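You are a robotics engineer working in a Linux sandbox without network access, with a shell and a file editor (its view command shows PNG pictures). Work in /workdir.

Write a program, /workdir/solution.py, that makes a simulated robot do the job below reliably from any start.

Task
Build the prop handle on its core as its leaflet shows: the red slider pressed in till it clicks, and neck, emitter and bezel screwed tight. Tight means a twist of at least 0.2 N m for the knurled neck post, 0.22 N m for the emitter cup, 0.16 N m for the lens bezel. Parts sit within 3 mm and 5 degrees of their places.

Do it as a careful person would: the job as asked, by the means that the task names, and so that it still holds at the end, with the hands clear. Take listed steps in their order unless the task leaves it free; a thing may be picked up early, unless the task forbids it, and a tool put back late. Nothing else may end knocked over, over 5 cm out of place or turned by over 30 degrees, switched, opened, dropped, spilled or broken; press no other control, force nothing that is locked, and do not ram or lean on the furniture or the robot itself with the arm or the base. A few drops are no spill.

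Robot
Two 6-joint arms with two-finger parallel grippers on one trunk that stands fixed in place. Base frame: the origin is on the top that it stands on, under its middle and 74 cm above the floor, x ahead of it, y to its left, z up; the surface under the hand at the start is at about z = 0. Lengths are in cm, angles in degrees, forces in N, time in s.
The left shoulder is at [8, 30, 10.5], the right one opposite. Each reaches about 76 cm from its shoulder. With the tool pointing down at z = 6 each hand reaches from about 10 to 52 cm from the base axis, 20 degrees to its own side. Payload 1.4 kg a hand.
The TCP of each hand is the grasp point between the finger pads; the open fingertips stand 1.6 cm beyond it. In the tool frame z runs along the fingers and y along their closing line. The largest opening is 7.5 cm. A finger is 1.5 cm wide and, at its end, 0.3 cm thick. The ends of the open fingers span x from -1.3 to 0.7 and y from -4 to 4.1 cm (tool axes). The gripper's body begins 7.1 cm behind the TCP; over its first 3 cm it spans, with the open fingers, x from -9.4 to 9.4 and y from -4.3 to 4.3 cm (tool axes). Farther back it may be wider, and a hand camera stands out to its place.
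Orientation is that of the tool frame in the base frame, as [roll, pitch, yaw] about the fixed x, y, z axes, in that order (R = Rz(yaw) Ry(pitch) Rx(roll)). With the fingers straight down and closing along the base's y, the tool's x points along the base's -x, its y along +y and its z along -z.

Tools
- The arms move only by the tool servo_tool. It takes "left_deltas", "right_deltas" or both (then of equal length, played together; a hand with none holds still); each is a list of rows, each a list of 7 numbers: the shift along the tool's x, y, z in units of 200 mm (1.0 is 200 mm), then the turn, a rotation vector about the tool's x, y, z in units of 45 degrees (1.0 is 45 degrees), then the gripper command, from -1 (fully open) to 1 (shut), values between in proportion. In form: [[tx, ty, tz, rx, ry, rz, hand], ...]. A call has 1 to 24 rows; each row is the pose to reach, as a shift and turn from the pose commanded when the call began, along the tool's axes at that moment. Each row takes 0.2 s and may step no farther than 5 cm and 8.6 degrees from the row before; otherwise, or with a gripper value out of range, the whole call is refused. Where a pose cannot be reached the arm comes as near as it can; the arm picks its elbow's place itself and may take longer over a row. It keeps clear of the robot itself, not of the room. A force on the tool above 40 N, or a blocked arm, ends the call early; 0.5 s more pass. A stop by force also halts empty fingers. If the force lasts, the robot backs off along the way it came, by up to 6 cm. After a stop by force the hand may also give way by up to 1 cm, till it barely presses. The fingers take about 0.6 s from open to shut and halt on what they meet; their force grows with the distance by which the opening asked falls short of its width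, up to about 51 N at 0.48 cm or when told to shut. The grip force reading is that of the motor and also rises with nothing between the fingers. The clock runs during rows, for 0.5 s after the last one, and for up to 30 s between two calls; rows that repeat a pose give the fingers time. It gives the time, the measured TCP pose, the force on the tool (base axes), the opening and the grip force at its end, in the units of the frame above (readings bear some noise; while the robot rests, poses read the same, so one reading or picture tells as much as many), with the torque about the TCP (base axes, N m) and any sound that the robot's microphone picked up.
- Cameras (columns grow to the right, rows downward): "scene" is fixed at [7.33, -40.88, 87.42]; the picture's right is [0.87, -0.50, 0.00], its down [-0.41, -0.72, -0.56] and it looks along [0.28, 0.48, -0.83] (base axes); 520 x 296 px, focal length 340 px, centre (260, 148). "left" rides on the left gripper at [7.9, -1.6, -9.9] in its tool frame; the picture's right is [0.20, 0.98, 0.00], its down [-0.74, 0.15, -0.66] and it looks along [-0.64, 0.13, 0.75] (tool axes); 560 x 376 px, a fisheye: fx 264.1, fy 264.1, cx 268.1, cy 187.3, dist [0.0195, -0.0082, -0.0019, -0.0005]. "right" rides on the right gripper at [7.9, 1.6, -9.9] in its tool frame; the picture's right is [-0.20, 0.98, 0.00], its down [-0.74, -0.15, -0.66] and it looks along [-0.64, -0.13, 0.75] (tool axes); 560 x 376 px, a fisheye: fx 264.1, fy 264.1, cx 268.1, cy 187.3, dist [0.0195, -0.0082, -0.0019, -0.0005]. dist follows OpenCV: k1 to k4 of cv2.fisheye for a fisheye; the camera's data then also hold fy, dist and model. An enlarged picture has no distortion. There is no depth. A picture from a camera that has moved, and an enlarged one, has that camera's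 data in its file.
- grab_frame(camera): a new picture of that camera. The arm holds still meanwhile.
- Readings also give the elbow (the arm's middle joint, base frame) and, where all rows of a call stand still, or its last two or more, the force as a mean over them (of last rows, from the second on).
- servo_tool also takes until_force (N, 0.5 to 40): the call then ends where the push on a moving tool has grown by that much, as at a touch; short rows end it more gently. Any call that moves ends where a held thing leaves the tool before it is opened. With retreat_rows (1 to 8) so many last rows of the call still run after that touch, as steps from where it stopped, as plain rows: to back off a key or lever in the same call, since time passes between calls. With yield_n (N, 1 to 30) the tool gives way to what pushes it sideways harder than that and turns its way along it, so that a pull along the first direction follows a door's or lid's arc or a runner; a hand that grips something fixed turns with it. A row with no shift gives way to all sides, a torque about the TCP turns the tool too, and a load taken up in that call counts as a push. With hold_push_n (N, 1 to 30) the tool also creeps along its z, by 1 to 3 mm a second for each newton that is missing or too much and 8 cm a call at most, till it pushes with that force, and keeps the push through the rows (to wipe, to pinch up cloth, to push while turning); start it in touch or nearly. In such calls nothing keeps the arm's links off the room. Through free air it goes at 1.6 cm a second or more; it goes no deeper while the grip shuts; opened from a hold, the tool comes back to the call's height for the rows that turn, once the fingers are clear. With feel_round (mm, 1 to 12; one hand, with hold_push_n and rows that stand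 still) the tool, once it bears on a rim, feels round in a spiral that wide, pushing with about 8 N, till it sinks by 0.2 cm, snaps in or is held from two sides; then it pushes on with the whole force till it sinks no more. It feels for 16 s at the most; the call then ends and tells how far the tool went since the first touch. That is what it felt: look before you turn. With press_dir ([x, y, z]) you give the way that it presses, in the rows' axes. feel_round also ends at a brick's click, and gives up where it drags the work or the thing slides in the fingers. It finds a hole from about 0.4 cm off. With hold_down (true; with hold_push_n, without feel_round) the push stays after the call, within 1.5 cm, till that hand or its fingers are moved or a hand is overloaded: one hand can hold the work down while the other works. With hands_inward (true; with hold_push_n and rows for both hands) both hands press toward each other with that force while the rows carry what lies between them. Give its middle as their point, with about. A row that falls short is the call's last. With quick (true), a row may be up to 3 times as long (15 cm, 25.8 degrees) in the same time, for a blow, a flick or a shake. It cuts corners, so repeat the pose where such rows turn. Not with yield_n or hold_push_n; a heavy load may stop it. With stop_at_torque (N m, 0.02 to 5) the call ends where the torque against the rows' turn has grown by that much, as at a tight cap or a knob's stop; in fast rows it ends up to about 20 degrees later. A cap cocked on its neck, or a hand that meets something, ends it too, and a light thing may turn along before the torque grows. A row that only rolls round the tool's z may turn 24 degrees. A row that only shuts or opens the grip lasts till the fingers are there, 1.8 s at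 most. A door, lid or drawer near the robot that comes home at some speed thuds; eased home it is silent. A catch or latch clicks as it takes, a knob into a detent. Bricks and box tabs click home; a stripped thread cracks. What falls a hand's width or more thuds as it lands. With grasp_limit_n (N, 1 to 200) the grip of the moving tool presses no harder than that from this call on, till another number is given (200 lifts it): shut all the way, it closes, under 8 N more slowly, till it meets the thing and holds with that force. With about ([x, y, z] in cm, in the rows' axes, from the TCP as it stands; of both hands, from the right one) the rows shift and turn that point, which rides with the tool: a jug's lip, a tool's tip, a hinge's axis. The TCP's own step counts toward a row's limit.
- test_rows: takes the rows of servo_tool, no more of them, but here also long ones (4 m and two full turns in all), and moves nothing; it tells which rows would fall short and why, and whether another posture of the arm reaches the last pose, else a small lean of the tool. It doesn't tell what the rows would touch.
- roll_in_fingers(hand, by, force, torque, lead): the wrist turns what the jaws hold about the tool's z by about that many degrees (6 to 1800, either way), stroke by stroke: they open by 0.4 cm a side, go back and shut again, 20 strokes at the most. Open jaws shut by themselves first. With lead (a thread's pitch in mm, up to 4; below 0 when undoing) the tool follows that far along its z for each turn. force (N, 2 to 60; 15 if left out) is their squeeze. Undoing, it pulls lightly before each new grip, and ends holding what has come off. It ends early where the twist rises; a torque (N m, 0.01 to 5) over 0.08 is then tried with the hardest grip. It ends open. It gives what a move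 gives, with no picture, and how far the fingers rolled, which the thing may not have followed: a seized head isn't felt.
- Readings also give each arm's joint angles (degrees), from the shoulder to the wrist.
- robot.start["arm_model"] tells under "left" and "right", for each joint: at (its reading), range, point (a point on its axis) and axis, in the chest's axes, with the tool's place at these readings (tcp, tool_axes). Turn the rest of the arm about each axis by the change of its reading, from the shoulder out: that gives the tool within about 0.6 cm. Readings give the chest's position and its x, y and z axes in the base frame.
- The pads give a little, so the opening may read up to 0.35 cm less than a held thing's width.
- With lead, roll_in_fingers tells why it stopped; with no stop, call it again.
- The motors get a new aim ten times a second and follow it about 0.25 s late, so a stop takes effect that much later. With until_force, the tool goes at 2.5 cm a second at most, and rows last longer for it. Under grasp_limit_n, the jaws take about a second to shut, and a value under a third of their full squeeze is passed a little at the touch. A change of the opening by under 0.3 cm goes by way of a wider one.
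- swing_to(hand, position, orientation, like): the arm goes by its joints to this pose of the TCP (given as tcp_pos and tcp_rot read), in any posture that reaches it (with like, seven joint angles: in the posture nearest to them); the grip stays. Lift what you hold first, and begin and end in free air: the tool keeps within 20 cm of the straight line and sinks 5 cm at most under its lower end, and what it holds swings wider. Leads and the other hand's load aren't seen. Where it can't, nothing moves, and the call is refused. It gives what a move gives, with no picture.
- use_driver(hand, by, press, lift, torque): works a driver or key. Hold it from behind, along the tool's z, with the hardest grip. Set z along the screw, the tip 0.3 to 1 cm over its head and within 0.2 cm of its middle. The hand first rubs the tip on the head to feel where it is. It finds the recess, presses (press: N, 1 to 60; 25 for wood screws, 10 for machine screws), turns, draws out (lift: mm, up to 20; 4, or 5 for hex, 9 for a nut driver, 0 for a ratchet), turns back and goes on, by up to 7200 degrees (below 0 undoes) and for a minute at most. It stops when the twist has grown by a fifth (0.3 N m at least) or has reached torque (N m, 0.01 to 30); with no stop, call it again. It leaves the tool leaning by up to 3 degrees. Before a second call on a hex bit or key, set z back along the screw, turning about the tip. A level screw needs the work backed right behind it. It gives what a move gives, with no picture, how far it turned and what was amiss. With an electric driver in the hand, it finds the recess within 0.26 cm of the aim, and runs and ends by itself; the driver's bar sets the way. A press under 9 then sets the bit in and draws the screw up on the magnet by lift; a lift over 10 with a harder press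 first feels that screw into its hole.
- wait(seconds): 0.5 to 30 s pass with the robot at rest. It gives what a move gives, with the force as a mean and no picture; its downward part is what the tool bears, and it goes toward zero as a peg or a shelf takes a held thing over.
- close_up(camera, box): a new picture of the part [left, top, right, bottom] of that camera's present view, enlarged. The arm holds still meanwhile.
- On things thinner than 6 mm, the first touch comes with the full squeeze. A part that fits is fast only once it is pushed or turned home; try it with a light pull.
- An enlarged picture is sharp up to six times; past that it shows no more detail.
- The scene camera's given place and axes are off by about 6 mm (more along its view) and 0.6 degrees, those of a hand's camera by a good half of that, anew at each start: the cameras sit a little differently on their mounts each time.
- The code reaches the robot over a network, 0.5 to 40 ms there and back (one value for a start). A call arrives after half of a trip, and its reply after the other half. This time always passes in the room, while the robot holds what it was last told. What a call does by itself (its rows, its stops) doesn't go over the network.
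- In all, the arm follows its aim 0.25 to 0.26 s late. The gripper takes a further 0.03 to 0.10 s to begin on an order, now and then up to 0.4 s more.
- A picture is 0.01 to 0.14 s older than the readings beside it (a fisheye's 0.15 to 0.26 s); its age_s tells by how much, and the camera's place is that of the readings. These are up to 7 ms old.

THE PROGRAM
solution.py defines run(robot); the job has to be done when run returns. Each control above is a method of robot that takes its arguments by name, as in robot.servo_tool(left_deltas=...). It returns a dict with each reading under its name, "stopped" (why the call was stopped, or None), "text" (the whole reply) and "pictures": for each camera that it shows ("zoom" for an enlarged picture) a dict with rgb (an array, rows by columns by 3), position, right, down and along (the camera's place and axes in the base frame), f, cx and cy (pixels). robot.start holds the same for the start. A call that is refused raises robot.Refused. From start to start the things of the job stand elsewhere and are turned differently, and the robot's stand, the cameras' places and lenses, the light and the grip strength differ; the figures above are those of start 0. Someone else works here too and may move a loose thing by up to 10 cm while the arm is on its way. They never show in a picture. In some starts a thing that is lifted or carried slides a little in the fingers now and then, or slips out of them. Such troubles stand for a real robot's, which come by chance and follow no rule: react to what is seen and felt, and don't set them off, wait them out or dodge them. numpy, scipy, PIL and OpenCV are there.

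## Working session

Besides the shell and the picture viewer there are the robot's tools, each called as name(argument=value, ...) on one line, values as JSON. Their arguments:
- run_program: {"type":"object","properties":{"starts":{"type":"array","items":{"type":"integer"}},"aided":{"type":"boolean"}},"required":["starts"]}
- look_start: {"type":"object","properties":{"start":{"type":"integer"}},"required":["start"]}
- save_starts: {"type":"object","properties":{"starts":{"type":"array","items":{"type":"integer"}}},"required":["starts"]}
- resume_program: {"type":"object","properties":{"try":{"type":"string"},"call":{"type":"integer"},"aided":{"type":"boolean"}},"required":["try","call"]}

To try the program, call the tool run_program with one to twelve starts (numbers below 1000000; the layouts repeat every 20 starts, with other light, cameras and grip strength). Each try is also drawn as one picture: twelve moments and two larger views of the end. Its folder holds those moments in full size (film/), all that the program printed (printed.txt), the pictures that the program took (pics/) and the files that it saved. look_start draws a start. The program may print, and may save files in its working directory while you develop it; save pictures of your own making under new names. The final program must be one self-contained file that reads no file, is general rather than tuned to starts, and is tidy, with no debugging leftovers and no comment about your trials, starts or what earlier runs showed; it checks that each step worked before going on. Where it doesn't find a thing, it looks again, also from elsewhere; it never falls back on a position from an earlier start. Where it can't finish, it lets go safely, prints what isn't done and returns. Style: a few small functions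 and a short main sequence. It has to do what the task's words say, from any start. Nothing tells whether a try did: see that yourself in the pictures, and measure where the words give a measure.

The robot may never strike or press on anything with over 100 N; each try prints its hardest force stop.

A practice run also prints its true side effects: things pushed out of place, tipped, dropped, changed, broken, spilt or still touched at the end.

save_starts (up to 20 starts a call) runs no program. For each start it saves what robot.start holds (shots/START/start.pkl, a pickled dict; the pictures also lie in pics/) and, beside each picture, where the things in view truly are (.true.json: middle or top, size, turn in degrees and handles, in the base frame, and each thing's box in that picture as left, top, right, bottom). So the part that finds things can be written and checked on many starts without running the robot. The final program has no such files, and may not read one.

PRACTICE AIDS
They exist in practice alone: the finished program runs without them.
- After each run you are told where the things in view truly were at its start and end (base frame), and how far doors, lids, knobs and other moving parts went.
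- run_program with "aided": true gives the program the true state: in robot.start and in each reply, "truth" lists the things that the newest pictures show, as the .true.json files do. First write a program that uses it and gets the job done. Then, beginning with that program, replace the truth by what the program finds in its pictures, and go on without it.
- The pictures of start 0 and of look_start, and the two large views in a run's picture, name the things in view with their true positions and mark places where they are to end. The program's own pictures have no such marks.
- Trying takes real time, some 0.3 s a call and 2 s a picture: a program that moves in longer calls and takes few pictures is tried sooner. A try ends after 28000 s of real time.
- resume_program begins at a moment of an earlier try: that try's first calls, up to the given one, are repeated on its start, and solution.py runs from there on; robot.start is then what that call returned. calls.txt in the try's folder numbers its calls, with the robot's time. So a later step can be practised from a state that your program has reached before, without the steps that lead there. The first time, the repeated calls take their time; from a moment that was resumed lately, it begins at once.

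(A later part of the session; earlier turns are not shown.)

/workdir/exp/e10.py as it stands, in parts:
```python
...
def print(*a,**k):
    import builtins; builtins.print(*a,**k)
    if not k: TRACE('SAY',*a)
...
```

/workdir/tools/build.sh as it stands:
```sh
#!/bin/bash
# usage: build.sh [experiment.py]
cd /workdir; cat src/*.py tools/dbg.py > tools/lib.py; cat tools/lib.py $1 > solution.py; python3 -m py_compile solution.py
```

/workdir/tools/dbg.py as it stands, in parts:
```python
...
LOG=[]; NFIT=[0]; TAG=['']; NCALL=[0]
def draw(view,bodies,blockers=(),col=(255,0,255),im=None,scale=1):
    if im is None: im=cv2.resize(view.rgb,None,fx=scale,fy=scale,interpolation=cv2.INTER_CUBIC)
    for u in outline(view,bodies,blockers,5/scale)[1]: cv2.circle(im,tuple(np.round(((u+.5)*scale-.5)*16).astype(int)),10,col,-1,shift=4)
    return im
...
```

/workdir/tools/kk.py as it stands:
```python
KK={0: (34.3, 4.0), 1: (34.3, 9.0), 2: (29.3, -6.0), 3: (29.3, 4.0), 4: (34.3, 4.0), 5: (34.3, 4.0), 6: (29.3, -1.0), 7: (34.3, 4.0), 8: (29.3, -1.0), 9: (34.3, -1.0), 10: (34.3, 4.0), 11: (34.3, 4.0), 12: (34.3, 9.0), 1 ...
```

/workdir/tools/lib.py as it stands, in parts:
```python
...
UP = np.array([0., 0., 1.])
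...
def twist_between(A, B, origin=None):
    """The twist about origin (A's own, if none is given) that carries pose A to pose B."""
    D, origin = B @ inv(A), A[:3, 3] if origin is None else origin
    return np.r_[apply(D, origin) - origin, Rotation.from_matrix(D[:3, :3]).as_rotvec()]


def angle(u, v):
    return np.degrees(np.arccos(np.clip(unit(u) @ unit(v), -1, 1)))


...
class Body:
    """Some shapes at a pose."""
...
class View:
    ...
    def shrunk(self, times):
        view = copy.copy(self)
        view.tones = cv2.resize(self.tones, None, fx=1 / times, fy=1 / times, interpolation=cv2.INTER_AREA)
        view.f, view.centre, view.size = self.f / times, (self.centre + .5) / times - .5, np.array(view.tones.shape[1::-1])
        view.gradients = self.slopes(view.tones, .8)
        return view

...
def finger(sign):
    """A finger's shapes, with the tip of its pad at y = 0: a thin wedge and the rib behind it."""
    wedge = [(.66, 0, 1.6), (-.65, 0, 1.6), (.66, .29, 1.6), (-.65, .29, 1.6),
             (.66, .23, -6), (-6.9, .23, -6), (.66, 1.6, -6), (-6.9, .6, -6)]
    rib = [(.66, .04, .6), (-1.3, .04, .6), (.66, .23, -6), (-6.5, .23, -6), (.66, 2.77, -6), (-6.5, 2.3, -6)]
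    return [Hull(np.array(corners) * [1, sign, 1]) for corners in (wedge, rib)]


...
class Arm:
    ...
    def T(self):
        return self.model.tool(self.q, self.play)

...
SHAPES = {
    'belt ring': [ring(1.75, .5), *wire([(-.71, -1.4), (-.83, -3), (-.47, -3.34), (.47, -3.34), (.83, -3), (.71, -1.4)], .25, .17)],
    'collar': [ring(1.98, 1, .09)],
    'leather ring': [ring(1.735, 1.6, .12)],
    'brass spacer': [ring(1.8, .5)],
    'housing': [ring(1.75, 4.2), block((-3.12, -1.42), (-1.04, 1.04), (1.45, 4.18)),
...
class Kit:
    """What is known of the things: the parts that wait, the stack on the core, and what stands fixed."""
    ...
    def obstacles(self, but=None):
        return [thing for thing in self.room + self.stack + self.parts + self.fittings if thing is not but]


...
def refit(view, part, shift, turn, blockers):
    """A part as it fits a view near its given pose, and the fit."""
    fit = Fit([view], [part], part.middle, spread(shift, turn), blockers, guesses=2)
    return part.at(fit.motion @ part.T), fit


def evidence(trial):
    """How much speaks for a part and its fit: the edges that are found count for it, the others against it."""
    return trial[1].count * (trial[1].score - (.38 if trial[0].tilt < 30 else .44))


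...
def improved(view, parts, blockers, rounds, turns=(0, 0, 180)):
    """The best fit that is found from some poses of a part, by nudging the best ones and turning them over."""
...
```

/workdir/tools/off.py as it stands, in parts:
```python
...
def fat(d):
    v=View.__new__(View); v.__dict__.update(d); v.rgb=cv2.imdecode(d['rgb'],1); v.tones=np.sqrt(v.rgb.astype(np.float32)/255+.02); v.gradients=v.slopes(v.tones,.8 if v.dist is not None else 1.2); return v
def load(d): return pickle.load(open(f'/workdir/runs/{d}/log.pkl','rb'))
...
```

```bash
cd /workdir; awk '/^\[519\] SAY/{p=1} p' runs/043_start1/trace.txt | grep "SAY\|RECOG\|CHOOSE\|PICK\|SETDOWN\|MOUNT\|grasp_limit\|SEAT" | cut -c1-210 | head -60; tail -30 runs/043_start1/trace.txt | cut -c1-220; python3 - <<'E'
import cv2,glob,numpy as np
fs=sorted(glob.glob('/workdir/runs/043_start1/rec/*.jpg'))[3:]+sorted(glob.glob('/workdir/runs/043_start13/rec/*.jpg'))[3:6]+sorted(glob.glob('/workdir/runs/043_start12/rec/*.jpg'))[5:9]
ims=[]
for f in fs:
    i=cv2.resize(cv2.imread(f),(250,250)); cv2.putText(i,f.split('start')[1].replace('/rec/',' ')[:-4],(3,14),0,.5,(0,255,255),1); ims.append(i)
while len(ims)%6: ims.append(ims[0]*0)
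cv2.imwrite('/workdir/v/rec.png',np.vstack([np.hstack(ims[i:i+6]) for i in range(0,len(ims),6)]))
E
```

```text
[519] SAY Mishap: no grasp fits the neck as it lay.
[522] RECOGNISE neck [14.27 -7.98  0.1 ] (array([13.1 , -6.32,  1.46]), 88) cpu 5.4
[522] PICK neck right [13.1  -6.32  1.46] tilt 88 heading 102 slant 3 lean 85
[525] RECOGNISE neck [13.1  -6.32  1.46] (array([13.17, -6.4 ,  1.52]), 90) cpu 5.8
[529] servo_tool r 1 {'grasp_limit_n': 200} t 1333.9 p [11.21, -7.5, 2.73] F [-0.1, -0.8, -0.5] M [0.0, 0.03, 0.04] gap 2.59 51.2 |  
[531] CHOOSE neck right heading 102 lean 60 cpu 0.2
[536] SETDOWN [13.82 -6.9   6.42] cpu 1.3
[536] SAY Mishap: no grasp fits the neck as it lay.
[539] RECOGNISE neck [14.52 -6.56  0.1 ] (array([13.6, -5.3,  1. ]), 102) cpu 5.1
[539] PICK neck right [13.6 -5.3  1. ] tilt 102 heading 102 slant 3 lean 100
[542] RECOGNISE neck [13.6 -5.3  1. ] (array([13.56, -5.49,  1.18]), 104) cpu 5.9
[546] servo_tool r 1 {'grasp_limit_n': 200} t 1367.5 p [11.74, -6.54, 2.77] F [0.3, -1.3, -0.4] M [0.02, -0.05, 0.03] gap 2.58 51.1 |  
[548] CHOOSE neck right heading 98 lean 60 cpu 0.2
[553] SETDOWN [16.9  -4.16  6.34] cpu 1.6
[553] SAY Mishap: no grasp fits the neck as it lay.
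[557] RECOGNISE neck [17.65 -3.42  0.1 ] (array([16.64, -4.01,  3.04]), 20) cpu 5.2
[557] CHOOSE neck right heading 164 lean 60 cpu 0.2
[558] PICK neck right [16.64 -4.01  3.04] tilt 20 heading 164 slant 41 lean 60
[561] RECOGNISE neck [16.64 -4.01  3.04] (array([16.98, -2.47,  1.16]), 104) cpu 5.3
[561] SAY Mishap: the neck lies otherwise than it seemed.
[561] PICK neck right [16.98 -2.47  1.16] tilt 104 heading 99 slant 6 lean 100
[566] RECOGNISE neck [16.98 -2.47  1.16] (array([16.94, -2.51,  1.22]), 104) cpu 5.6
[570] servo_tool r 1 {'grasp_limit_n': 200} t 1423.2 p [14.96, -3.62, 2.7] F [-0.2, 0.0, -0.2] M [-0.01, -0.03, -0.01] gap 2.58 51.5 |  
[572] CHOOSE neck right heading 102 lean 60 cpu 0.2
[577] SETDOWN [13.83 -7.    6.09] cpu 1.4
[577] SAY Mishap: no grasp fits the neck as it lay.
[580] RECOGNISE neck [14.7  -6.75  0.1 ] (array([13.78, -5.61,  1.03]), 102) cpu 5.2
[580] PICK neck right [13.78 -5.61  1.03] tilt 102 heading 106 slant 4 lean 105
[584] RECOGNISE neck [13.78 -5.61  1.03] (array([13.73, -5.7 ,  1.19]), 104) cpu 5.8
[588] servo_tool r 1 {'grasp_limit_n': 200} t 1458.8 p [11.85, -6.94, 2.74] F [0.5, -0.1, 0.1] M [0.0, 0.0, 0.0] gap 2.58 50.9 |  
[590] CHOOSE neck right heading 102 lean 60 cpu 0.2
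[595] SETDOWN [13.87 -7.12  6.26] cpu 1.4
[595] SAY Mishap: no grasp fits the neck as it lay.
[599] RECOGNISE neck [13.6  -7.88  0.1 ] (array([13.25, -5.86,  1.45]), 88) cpu 5.0
[599] CHOOSE neck right heading 102 lean 60 cpu 0.2
[600] PICK neck right [13.25 -5.86  1.45] tilt 88 heading 102 slant 28 lean 60
[604] RECOGNISE neck [13.25 -5.86  1.45] (array([13.25, -5.94,  1.45]), 90) cpu 6.0
[608] servo_tool r 1 {'grasp_limit_n': 200} t 1496.1 p [11.24, -6.81, 2.42] F [-0.1, 0.5, 0.4] M [0.02, -0.05, -0.02] gap 2.58 50.8 |  
[626] SAY Mishap: the neck has slipped from the fingers.
[629] SAY Stopped: the neck could not be mounted. Not mounted: neck, small fin, medium fin, large fin, cup, lamp, lens, bezel.
[613] TRAVEL left [22.15 16.33 29.05] -30 cpu 0.1
[614] servo_tool r 4  t 1512.8 p [32.37, 8.23, 23.05] F [0.1, 0.2, 0.0] M [-0.01, 0.01, 0.02] gap 2.58 50.8 |  
[615] servo_tool r 2  t 1513.7 p [32.37, 8.23, 23.04] F [0.8, 1.4, -0.9] M [-0.02, -0.01, 0.01] gap 2.58 50.6 |  
[616] fit 895 13 bodies s=0.59 x=[-0.09 -0.11  0.  ] [-0.07 -0.15 -0.05] cpu 0.3
[616] fit 896 neck s=0.78 x=[ 0.08  0.1  -0.03] [-0.44  0.67 -0.05] cpu 0.1
[617] fit 897 13 bodies s=0.58 x=[ 0.21  0.07 -0.14] [ 0.1  -0.02 -0.03] cpu 0.3
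[617] fit 898 neck s=0.62 x=[-0.06 -0.04  0.02] [-0.7  -0.83 -0.07] cpu 0.1
[617] MEASURE neck seen 2 change [-0.02 -0.01 -0.02] [-0.43  0.51 -0.12] at [-0.11 -0.15 19.5 ] tilt 1.1 
[618] servo_tool r 2  t 1515.5 p [32.41, 8.28, 22.83] F [-0.1, 0.1, -1.3] M [-0.02, 0.01, 0.0] gap 2.58 51.1 |  
[619] servo_tool r 2  t 1516.5 p [32.52, 8.3, 22.78] F [-0.7, -0.2, -1.6] M [0.01, 0.0, -0.01] gap 2.58 50.7 |  
[620] servo_tool r 2  t 1517.4 p [32.42, 8.35, 22.85] F [0.2, 0.3, -1.9] M [-0.02, 0.0, 0.03] gap 2.58 51.0 |  
[621] servo_tool r 6 {'until_force': 5} t 1519.1 p [32.36, 8.4, 21.95] F [-0.8, -0.2, -0.7] M [0.03, 0.05, 0.0] gap 2.58 50.9 |  
[621] DOWN neck [-0.03  0.02  0.49] (0.4, 0.3)
[622] servo_tool l 22  t 1524.2 p [23.5, 41.14, 16.34] F [-0.2, 0.1, -0.5] M [-0.02, 0.01, 0.07] gap 7.45 0.1 |  
[622] TRAVEL left [24. 42. 17.] 35 cpu 0.1
[623] servo_tool r 5 {'stop_at_torque': 0.2} t 1525.8 p [32.3, 9.15, 21.75] F [-0.6, -2.8, -3.0] M [0.02, 0.03, 0.06] gap 2.58 51.4 |  
[624] servo_tool r 1  t 1526.7 p [32.34, 9.17, 21.91] F [-0.8, -1.8, 0.0] M [-0.05, 0.03, 0.02] gap 3.58 0.1 |  
[625] servo_tool r 11  t 1529.5 p [32.9, 8.1, 22.29] F [-0.4, -0.8, -0.6] M [0.0, 0.0, 0.01] gap 3.58 0.0 |  
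[626] servo_tool r 1  t 1530.4 p [32.76, 8.3, 22.73] F [-1.1, 0.1, 1.7] M [-0.01, 0.16, 0.0] gap 0.68 50.8 |  
[626] SAY Mishap: the neck has slipped from the fingers.
[627] servo_tool r 2  t 1531.3 p [32.76, 8.3, 22.73] F [-0.6, -1.3, 1.3] M [-0.03, 0.14, 0.0] gap 0.68 51.2 |  
[628] servo_tool r 1  t 1532.2 p [32.74, 8.23, 22.56] F [0.2, -0.1, 0.9] M [0.0, 0.04, 0.02] gap 1.89 0.0 |  
[629] servo_tool r 7  t 1534.1 p [32.87, 3.75, 24.99] F [0.7, 1.0, 0.3] M [-0.02, -0.04, -0.03] gap 1.89 0.0 |  
[629] SAY Stopped: the neck could not be mounted. Not mounted: neck, small fin, medium fin, large fin, cup, lamp, lens, bezel.
[630] servo_tool l 1  t 1534.9 p [23.58, 41.17, 16.28] F [0.1, -0.3, 0.6] M [-0.01, 0.0, 0.04] gap 7.45 0.0 |  
[630] TRAVEL left [24. 42. 17.] 35 cpu 0.0
[631] servo_tool r 24  t 1540.5 p [30.36, -27.11, 19.17] F [0.6, 0.5, 1.3] M [-0.02, -0.01, 0.04] gap 1.89 0.1 |  
[632] servo_tool r 6  t 1542.2 p [25.53, -32.26, 17.26] F [0.1, 0.6, 0.8] M [-0.01, -0.02, 0.02] gap 1.89 0.1 |  
[632] TRAVEL right [ 26. -32.  17.] 0 cpu 0.3
[633] END 1542.2 cpu 615 wall 2022
```

View /workdir/v/rec.png

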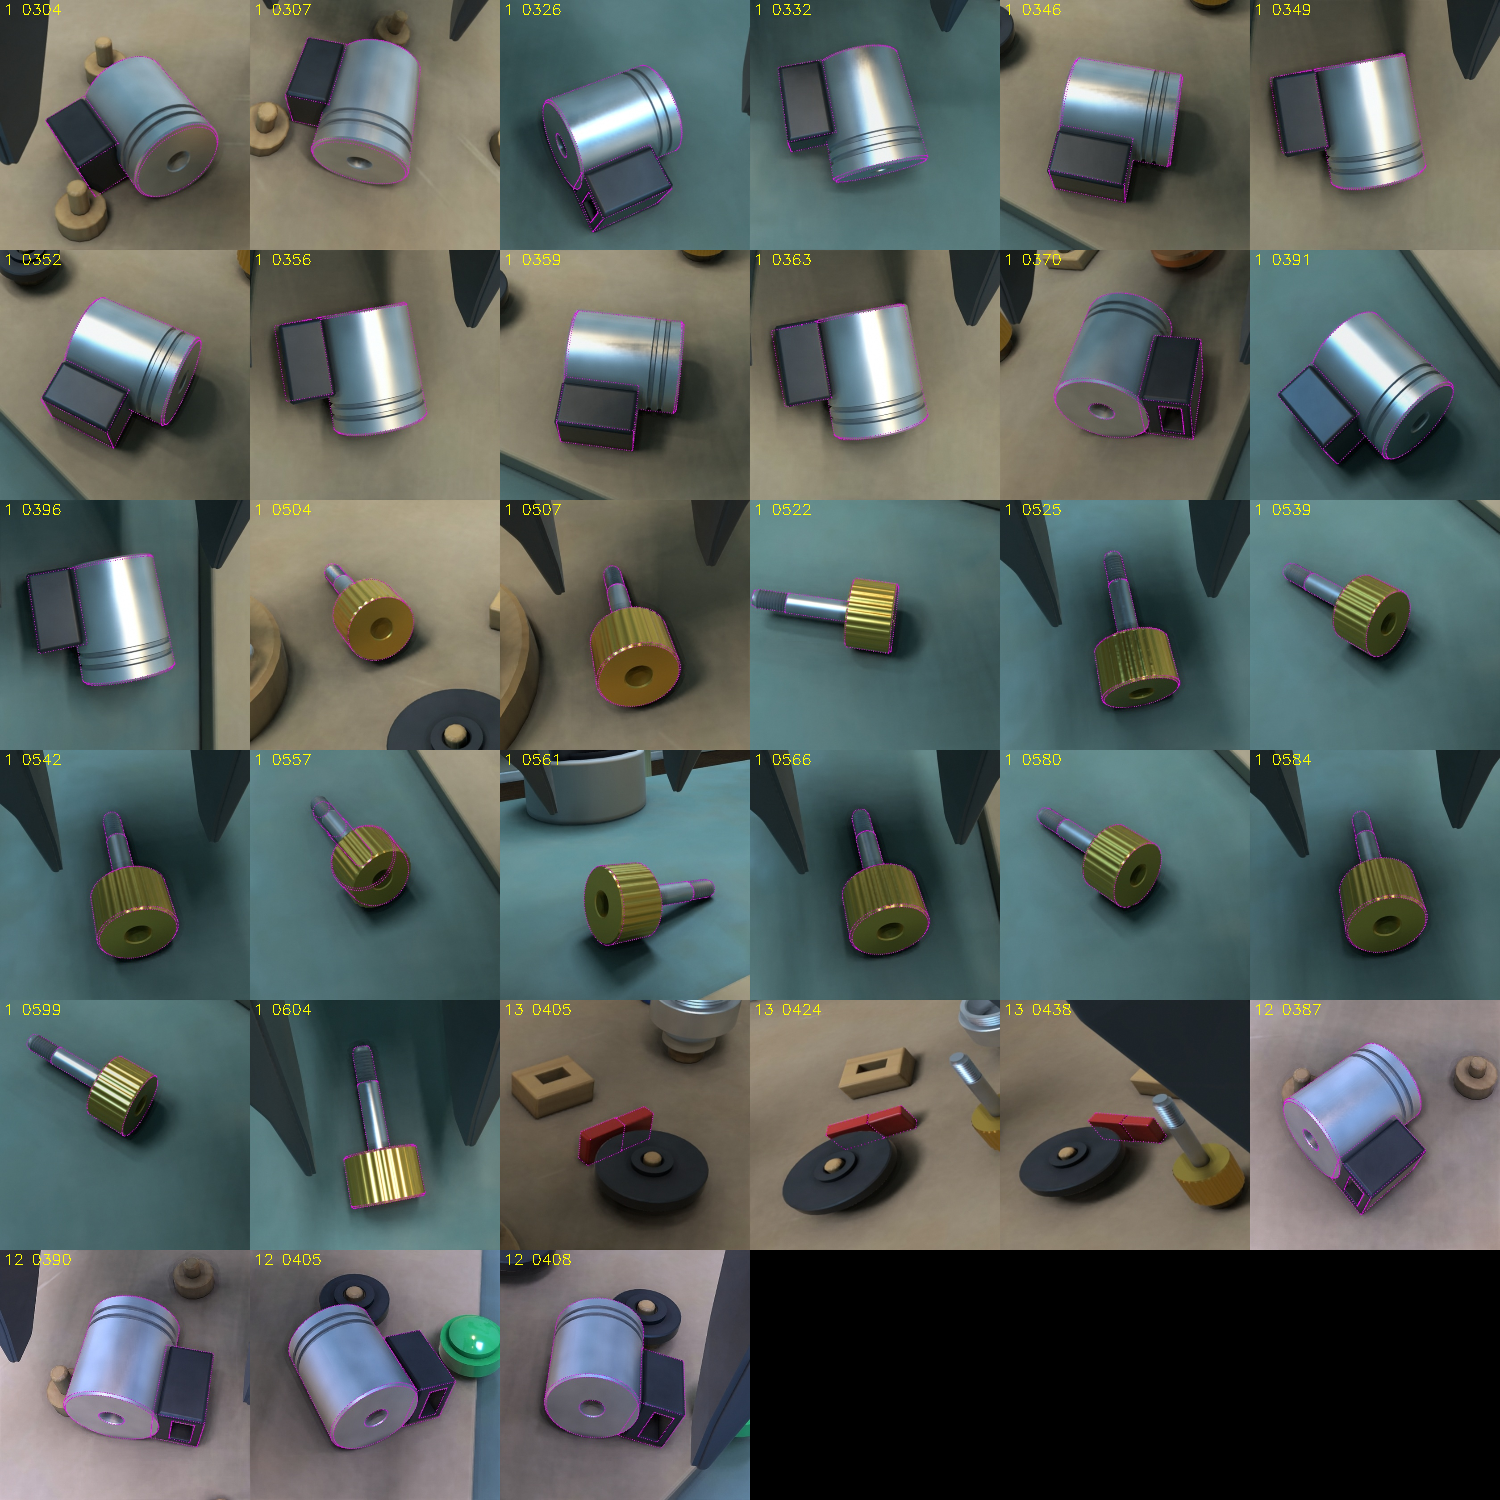

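```bash
cd /workdir; export OMP_NUM_THREADS=1 OPENBLAS_NUM_THREADS=1; cp -r src /tmp/src_bak9; cat tools/off.py; grep -h "PICK housing\|PICK slider\|PICK belt" runs/042*/trace.txt | cut -c1-120
cat > /tmp/roll.py <<'E'
import sys; sys.path.insert(0,'/workdir/tools'); A=sys.argv[1:]; sys.argv=sys.argv[:1]
from plan2 import *
for f in sorted(glob.glob('/workdir/runs/043_start1/rec/03[0-9]*.pkl')):
    d=pickle.load(open(f,'rb'))
    if d['name']!='housing': continue
    g=d['guess']
    print(f[-8:], None if g is None else ('guess roll',round(np.degrees(np.arcsin(g[2,0])),1),'tilt',round(angle(g[:3,2],UP))))
E
python3 /tmp/roll.py
```

```text
import sys,glob; sys.path.insert(0,'/workdir/tools')
import lib; from lib import *; lib.OFFLINE=True
def fat(d):
    v=View.__new__(View); v.__dict__.update(d); v.rgb=cv2.imdecode(d['rgb'],1); v.tones=np.sqrt(v.rgb.astype(np.float32)/255+.02); v.gradients=v.slopes(v.tones,.8 if v.dist is not None else 1.2); return v
def load(d): return pickle.load(open(f'/workdir/runs/{d}/log.pkl','rb'))
def sheet(ims,out='/workdir/v/a.png',cols=3,size=None):
    h=max(i.shape[0] for i in ims); w=max(i.shape[1] for i in ims); rows=(len(ims)+cols-1)//cols; M=np.zeros((rows*h,cols*w,3),np.uint8)
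    for k,im in enumerate(ims): M[k//cols*h:k//cols*h+im.shape[0],k%cols*w:k%cols*w+im.shape[1]]=im
    if size: M=cv2.resize(M,None,fx=size/M.shape[1],fy=size/M.shape[1],interpolation=cv2.INTER_AREA)
    cv2.imwrite(out,M[...,::-1])
def flip(im): return im[::-1,::-1].copy()
def bright(im,g=.6): return (255*(im/255.)**g).astype(np.uint8)
[40] PICK belt ring left [29.48  5.71  2.25] tilt 0 heading -54 slant 40 lean 40
[428] PICK housing left [29.48 20.71  4.1 ] tilt 0 heading -18 slant 45 lean 45
[475] PICK slider right [ 37.28 -16.29   3.  ] tilt 0 heading 0 slant 40 lean 40
[42] PICK belt ring left [33.56 14.77  2.25] tilt 0 heading -54 slant 40 lean 40
[292] PICK housing left [33.56 29.77  4.1 ] tilt 0 heading -18 slant 40 lean 40
[329] PICK slider right [41.36 -7.23  3.  ] tilt 0 heading 90 slant 40 lean 40
[42] PICK belt ring left [34.4   9.59  2.25] tilt 0 heading -54 slant 40 lean 40
[77] PICK belt ring left [33.58 -1.3   3.87] tilt 0 heading -48 slant 55 lean 55
[361] PICK housing left [34.4  24.59  4.1 ] tilt 0 heading -18 slant 40 lean 40
[386] PICK slider right [ 42.2  -12.41   3.  ] tilt 0 heading 0 slant 40 lean 40
[43] PICK belt ring left [33.38 14.9   2.25] tilt 0 heading -54 slant 40 lean 40
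[333] PICK housing left [33.38 29.9   4.1 ] tilt 0 heading -18 slant 40 lean 40
[358] PICK slider right [41.18 -7.1   3.  ] tilt 0 heading 90 slant 40 lean 40
[40] PICK belt ring left [34.67 20.4   2.25] tilt 0 heading -54 slant 40 lean 40
[288] PICK housing left [34.67 35.4   4.1 ] tilt 0 heading -18 slant 40 lean 40
[324] PICK slider right [42.47 -1.6   3.  ] tilt 0 heading 90 slant 40 lean 40
[45] PICK belt ring left [34.32  9.24  2.25] tilt 0 heading -54 slant 40 lean 40
[91] PICK belt ring left [33.47 -1.65  3.86] tilt 0 heading -42 slant 55 lean 55
[355] PICK housing left [34.32 24.24  4.1 ] tilt 0 heading -18 slant 40 lean 40
[391] PICK slider right [ 42.12 -12.76   3.  ] tilt 0 heading 0 slant 40 lean 40
0304.pkl None
0307.pkl ('guess roll', np.float64(14.8), 'tilt', 87)
0326.pkl None
0332.pkl ('guess roll', np.float64(15.7), 'tilt', 90)
0346.pkl None
0349.pkl ('guess roll', np.float64(9.5), 'tilt', 90)
0352.pkl None
0356.pkl ('guess roll', np.float64(13.6), 'tilt', 90)
0359.pkl None
0363.pkl ('guess roll', np.float64(9.7), 'tilt', 89)
0370.pkl ('guess roll', np.float64(22.7), 'tilt', 91)
0391.pkl None
0396.pkl ('guess roll', np.float64(14.0), 'tilt', 90)
```

```bash
cd /workdir; export OMP_NUM_THREADS=1 OPENBLAS_NUM_THREADS=1
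cat > /tmp/tight.py <<'E'
import sys; sys.path.insert(0,'/workdir/tools'); A=sys.argv[1:]; sys.argv=sys.argv[:1]
from plan2 import *
fs=sorted(glob.glob('/workdir/runs/04[0-3]*/rec/*.pkl')+glob.glob('/workdir/runs/039*/rec/*.pkl'))
fs=[f for f in fs if (lambda d:d['guess'] is not None and angle(d['guess'][:3,2],UP)>5)(pickle.load(open(f,'rb')))]
for f in fs[int(A[0])::2]:
    d=pickle.load(open(f,'rb')); v=fat(d['view']); n=d['name']; kit=Kit(d['K'])
    kit.parts=[Body(a,SHAPES[a],T) for a,T in d['parts']]; kit.stack=[Body(a,SHAPES[a],T) for a,T in d['stack']]
    bl=[Body('finger',finger([-1,1][i%2]),T) for i,(a,T) in enumerate(d['blockers'])]+kit.obstacles()
    g=Body(n,SHAPES[n],d['guess']); sc=v.f/np.linalg.norm(v.eye-d['spot']); small=v.shrunk(max(1,sc/22))
    out=[]
    for tr in (improved(small,[g],bl,2,(0,0)),refit(small,g,[.4,.4,.25],[2,2,6],bl),refit(small,g,[.4,.4,.25],[.7,.7,6],bl)):
        x=twist_between(g.T,tr[0].T,g.middle); out.append(f'ev {evidence(tr):5.1f} s {tr[1].score:.2f} d {np.linalg.norm(x[:3]):.2f} r {np.degrees(np.linalg.norm(x[3:5])):4.1f} {np.degrees(x[5]):4.1f} tilt {tr[0].tilt:3.0f} roll {np.degrees(np.arcsin(tr[0].T[2,0]))*(n=="housing"):3.0f}')
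    print(f[14:].replace('/rec','').ljust(24),n[:8].ljust(8),f'{g.tilt:3.0f}',' | '.join(out),flush=True)
E
(python3 /tmp/tight.py 0 > /tmp/b0.txt & python3 /tmp/tight.py 1 > /tmp/b1.txt; wait); cat /tmp/b[01].txt | sort
```

```text
039_start85/0838.pkl     bezel     28 ev 153.4 s 0.93 d 0.20 r  1.4  0.8 tilt  27 roll  -0 | ev 154.0 s 0.93 d 0.20 r  1.0 -0.8 tilt  27 roll  -0 | ev 153.2 s 0.92 d 0.20 r  0.8 -1.0 tilt  27 roll  -0
039_start86/0796.pkl     bezel     26 ev 172.1 s 0.87 d 0.10 r  1.2  1.1 tilt  25 roll  -0 | ev 170.1 s 0.87 d 0.10 r  1.1  0.2 tilt  25 roll  -0 | ev 168.8 s 0.86 d 0.09 r  0.6  0.1 tilt  26 roll  -0
039_start88/0323.pkl     leather   16 ev  54.3 s 0.69 d 0.14 r  2.3  0.2 tilt  16 roll  -0 | ev  51.9 s 0.67 d 0.14 r  1.2 -2.8 tilt  16 roll  -0 | ev  53.9 s 0.69 d 0.14 r  0.3 -4.9 tilt  16 roll  -0
039_start88/0836.pkl     bezel     21 ev 135.5 s 0.85 d 0.09 r  0.7 -0.1 tilt  20 roll  -0 | ev 134.6 s 0.85 d 0.09 r  0.6  0.4 tilt  20 roll  -0 | ev 135.6 s 0.85 d 0.09 r  0.4  0.6 tilt  20 roll  -0
040_start46/0177.pkl     belt rin  69 ev -47.6 s 0.03 d 0.08 r  2.0  1.9 tilt  70 roll  -0 | ev -50.0 s 0.02 d 0.09 r  0.0  0.1 tilt  69 roll  -0 | ev -50.0 s 0.02 d 0.09 r  0.0  0.1 tilt  69 roll  -0
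042_start102/0139.pkl    leather   14 ev  73.7 s 0.83 d 0.18 r  0.4  0.0 tilt  14 roll  -0 | ev  75.4 s 0.83 d 0.18 r  0.4  0.3 tilt  14 roll  -0 | ev  74.0 s 0.83 d 0.18 r  0.2  0.4 tilt  14 roll  -0
042_start114/0793.pkl    bezel     21 ev 152.9 s 0.91 d 0.23 r  0.8 -0.1 tilt  20 roll  -0 | ev 152.0 s 0.90 d 0.23 r  0.8 -0.3 tilt  20 roll  -0 | ev 151.1 s 0.90 d 0.23 r  0.6 -0.6 tilt  21 roll  -0
042_start117/0403.pkl    copper r  54 ev  80.0 s 0.91 d 0.29 r  0.8 -0.5 tilt  53 roll  -0 | ev  79.1 s 0.90 d 0.28 r  0.3 -0.1 tilt  53 roll  -0 | ev  78.2 s 0.90 d 0.29 r  0.2 -0.1 tilt  53 roll  -0
042_start117/0856.pkl    bezel     14 ev 145.9 s 0.87 d 0.18 r  6.8  0.6 tilt  20 roll  -0 | ev 129.2 s 0.83 d 0.18 r  4.9  1.2 tilt  19 roll  -0 | ev  33.7 s 0.50 d 0.16 r  0.4 -0.3 tilt  14 roll  -0
043_start1/0307.pkl      housing   87 ev  84.3 s 0.79 d 0.23 r  0.6 -0.8 tilt  87 roll  15 | ev  83.5 s 0.79 d 0.23 r  0.5 -0.8 tilt  87 roll  15 | ev  80.8 s 0.78 d 0.22 r  0.3 -0.7 tilt  87 roll  15
043_start1/0332.pkl      housing   90 ev  72.3 s 0.74 d 0.28 r  2.9  0.9 tilt  90 roll  13 | ev  72.1 s 0.74 d 0.23 r  0.8 -0.1 tilt  90 roll  15 | ev  60.4 s 0.69 d 0.21 r  0.3  0.3 tilt  90 roll  16
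043_start1/0349.pkl      housing   90 ev 116.9 s 0.79 d 0.34 r 14.6 -1.1 tilt  88 roll  24 | ev  57.8 s 0.70 d 0.24 r  2.2  1.0 tilt  90 roll  12 | ev  38.6 s 0.62 d 0.20 r  0.2 -0.6 tilt  90 roll   9
043_start1/0356.pkl      housing   90 ev  95.2 s 0.74 d 0.19 r  9.4  1.2 tilt  89 roll  23 | ev  56.1 s 0.70 d 0.16 r  0.5 -1.2 tilt  90 roll  14 | ev  73.7 s 0.79 d 0.21 r  0.2  0.7 tilt  90 roll  14
043_start1/0363.pkl      housing   89 ev  82.3 s 0.69 d 0.26 r 12.5  0.8 tilt  89 roll  22 | ev  38.0 s 0.62 d 0.19 r  1.4 -0.8 tilt  90 roll   9 | ev  27.5 s 0.56 d 0.21 r  0.2  0.6 tilt  89 roll  10
043_start1/0370.pkl      housing   91 ev  55.7 s 0.61 d 0.27 r  0.9 -1.0 tilt  90 roll  23 | ev  55.1 s 0.60 d 0.26 r  0.7 -1.0 tilt  90 roll  23 | ev  56.5 s 0.61 d 0.26 r  0.4 -1.1 tilt  91 roll  23
043_start1/0396.pkl      housing   90 ev  61.3 s 0.75 d 0.25 r  2.3  0.7 tilt  90 roll  12 | ev  49.6 s 0.69 d 0.20 r  0.7 -1.1 tilt  90 roll  13 | ev  60.6 s 0.74 d 0.24 r  0.1  0.9 tilt  90 roll  14
043_start1/0507.pkl      neck     102 ev  71.9 s 0.81 d 0.45 r  5.2  0.7 tilt 104 roll  -0 | ev  77.9 s 0.84 d 0.40 r  0.3 -0.2 tilt 102 roll  -0 | ev  72.3 s 0.81 d 0.38 r  0.1 -0.2 tilt 102 roll  -0
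043_start1/0525.pkl      neck      88 ev  72.2 s 0.82 d 0.09 r  3.8 -0.5 tilt  87 roll  -0 | ev  69.3 s 0.81 d 0.08 r  0.7 -0.3 tilt  87 roll  -0 | ev  69.3 s 0.81 d 0.08 r  0.4 -0.3 tilt  88 roll  -0
043_start1/0542.pkl      neck     102 ev  72.7 s 0.82 d 0.15 r  2.1 -1.2 tilt 104 roll  -0 | ev  61.7 s 0.76 d 0.13 r  0.0 -1.2 tilt 102 roll  -0 | ev  62.6 s 0.77 d 0.13 r  0.0 -1.2 tilt 102 roll  -0
043_start1/0561.pkl      neck      20 ev  -9.3 s 0.33 d 0.21 r  5.7  0.6 tilt  24 roll  -0 | ev -12.9 s 0.32 d 0.39 r  0.8  2.5 tilt  20 roll  -0 | ev -13.6 s 0.31 d 0.38 r  0.1  2.8 tilt  20 roll  -0
043_start1/0566.pkl      neck     104 ev  76.5 s 0.84 d 0.05 r  2.4  0.8 tilt 104 roll  -0 | ev  73.9 s 0.83 d 0.05 r  0.3  0.2 tilt 104 roll  -0 | ev  74.5 s 0.83 d 0.05 r  0.2  0.2 tilt 104 roll  -0
043_start1/0584.pkl      neck     102 ev  65.8 s 0.79 d 0.12 r  3.3 -0.5 tilt 104 roll  -0 | ev  62.6 s 0.77 d 0.11 r  1.7 -1.0 tilt 104 roll  -0 | ev  64.2 s 0.77 d 0.12 r  0.2 -0.8 tilt 102 roll  -0
043_start1/0604.pkl      neck      88 ev  75.4 s 0.87 d 0.15 r  3.7 -0.8 tilt  88 roll  -0 | ev  76.9 s 0.87 d 0.13 r  0.4 -0.6 tilt  88 roll  -0 | ev  75.9 s 0.87 d 0.13 r  0.1 -0.6 tilt  88 roll  -0
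043_start12/0390.pkl     housing   90 ev 109.8 s 0.74 d 0.07 r  1.3 -0.3 tilt  90 roll  13 | ev 105.6 s 0.74 d 0.06 r  0.9 -0.3 tilt  90 roll  13 | ev 108.9 s 0.75 d 0.05 r  0.3 -0.4 tilt  90 roll  12
043_start12/0446.pkl     housing  139 ev  -3.4 s 0.43 d 0.33 r  5.2  2.7 tilt 139 roll  41 | ev  -6.5 s 0.42 d 0.26 r  0.6 -1.1 tilt 139 roll  40 | ev  -5.4 s 0.42 d 0.26 r  0.1 -2.0 tilt 139 roll  40
043_start3/0402.pkl      slider    89 ev  47.4 s 0.85 d 0.09 r  3.0  0.5 tilt  88 roll   0 | ev  46.9 s 0.85 d 0.06 r  1.7  0.6 tilt  89 roll   0 | ev  30.4 s 0.71 d 0.05 r  0.2  0.8 tilt  89 roll  -0
043_start7/0809.pkl      cup       25 ev 152.8 s 0.78 d 0.51 r  0.9  2.1 tilt  24 roll  -0 | ev 152.6 s 0.77 d 0.52 r  0.2  0.3 tilt  24 roll  -0 | ev 153.5 s 0.78 d 0.51 r  0.1  0.4 tilt  24 roll  -0
```

```bash
cd /workdir; ls; wc -l src/*.py; diff -r src /tmp/src_bak9 && echo same; cat tools/mk.py
```

```text
__pycache__
exp
pics
runs
shots
solution.py
src
start0
tools
v
  233 src/a_geom.py
  194 src/b_vision.py
  277 src/c_arm.py
  289 src/d_kit.py
  156 src/e_plan.py
  468 src/f_job.py
 1617 total
same
#!/usr/bin/env python3
# usage: mk.py [ck=RUN:part] [python config...]
import sys,glob,base64,zlib,subprocess
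cfg=[]
for a in sys.argv[1:]:
    if a.startswith('ck='):
        r,p=a[3:].split(':'); f=sorted(glob.glob(f'/workdir/runs/{r}/ck/*{p}*'))[0]; print(f)
        cfg.append('CK=%r'%base64.b64encode(zlib.compress(open(f,'rb').read())).decode())
    else: cfg.append(a)
open('/tmp/drv.py','w').write(open('/workdir/exp/e10.py').read().replace('#CONFIG','\n'.join(cfg)))
subprocess.run(['/workdir/tools/build.sh','/tmp/drv.py'])
```

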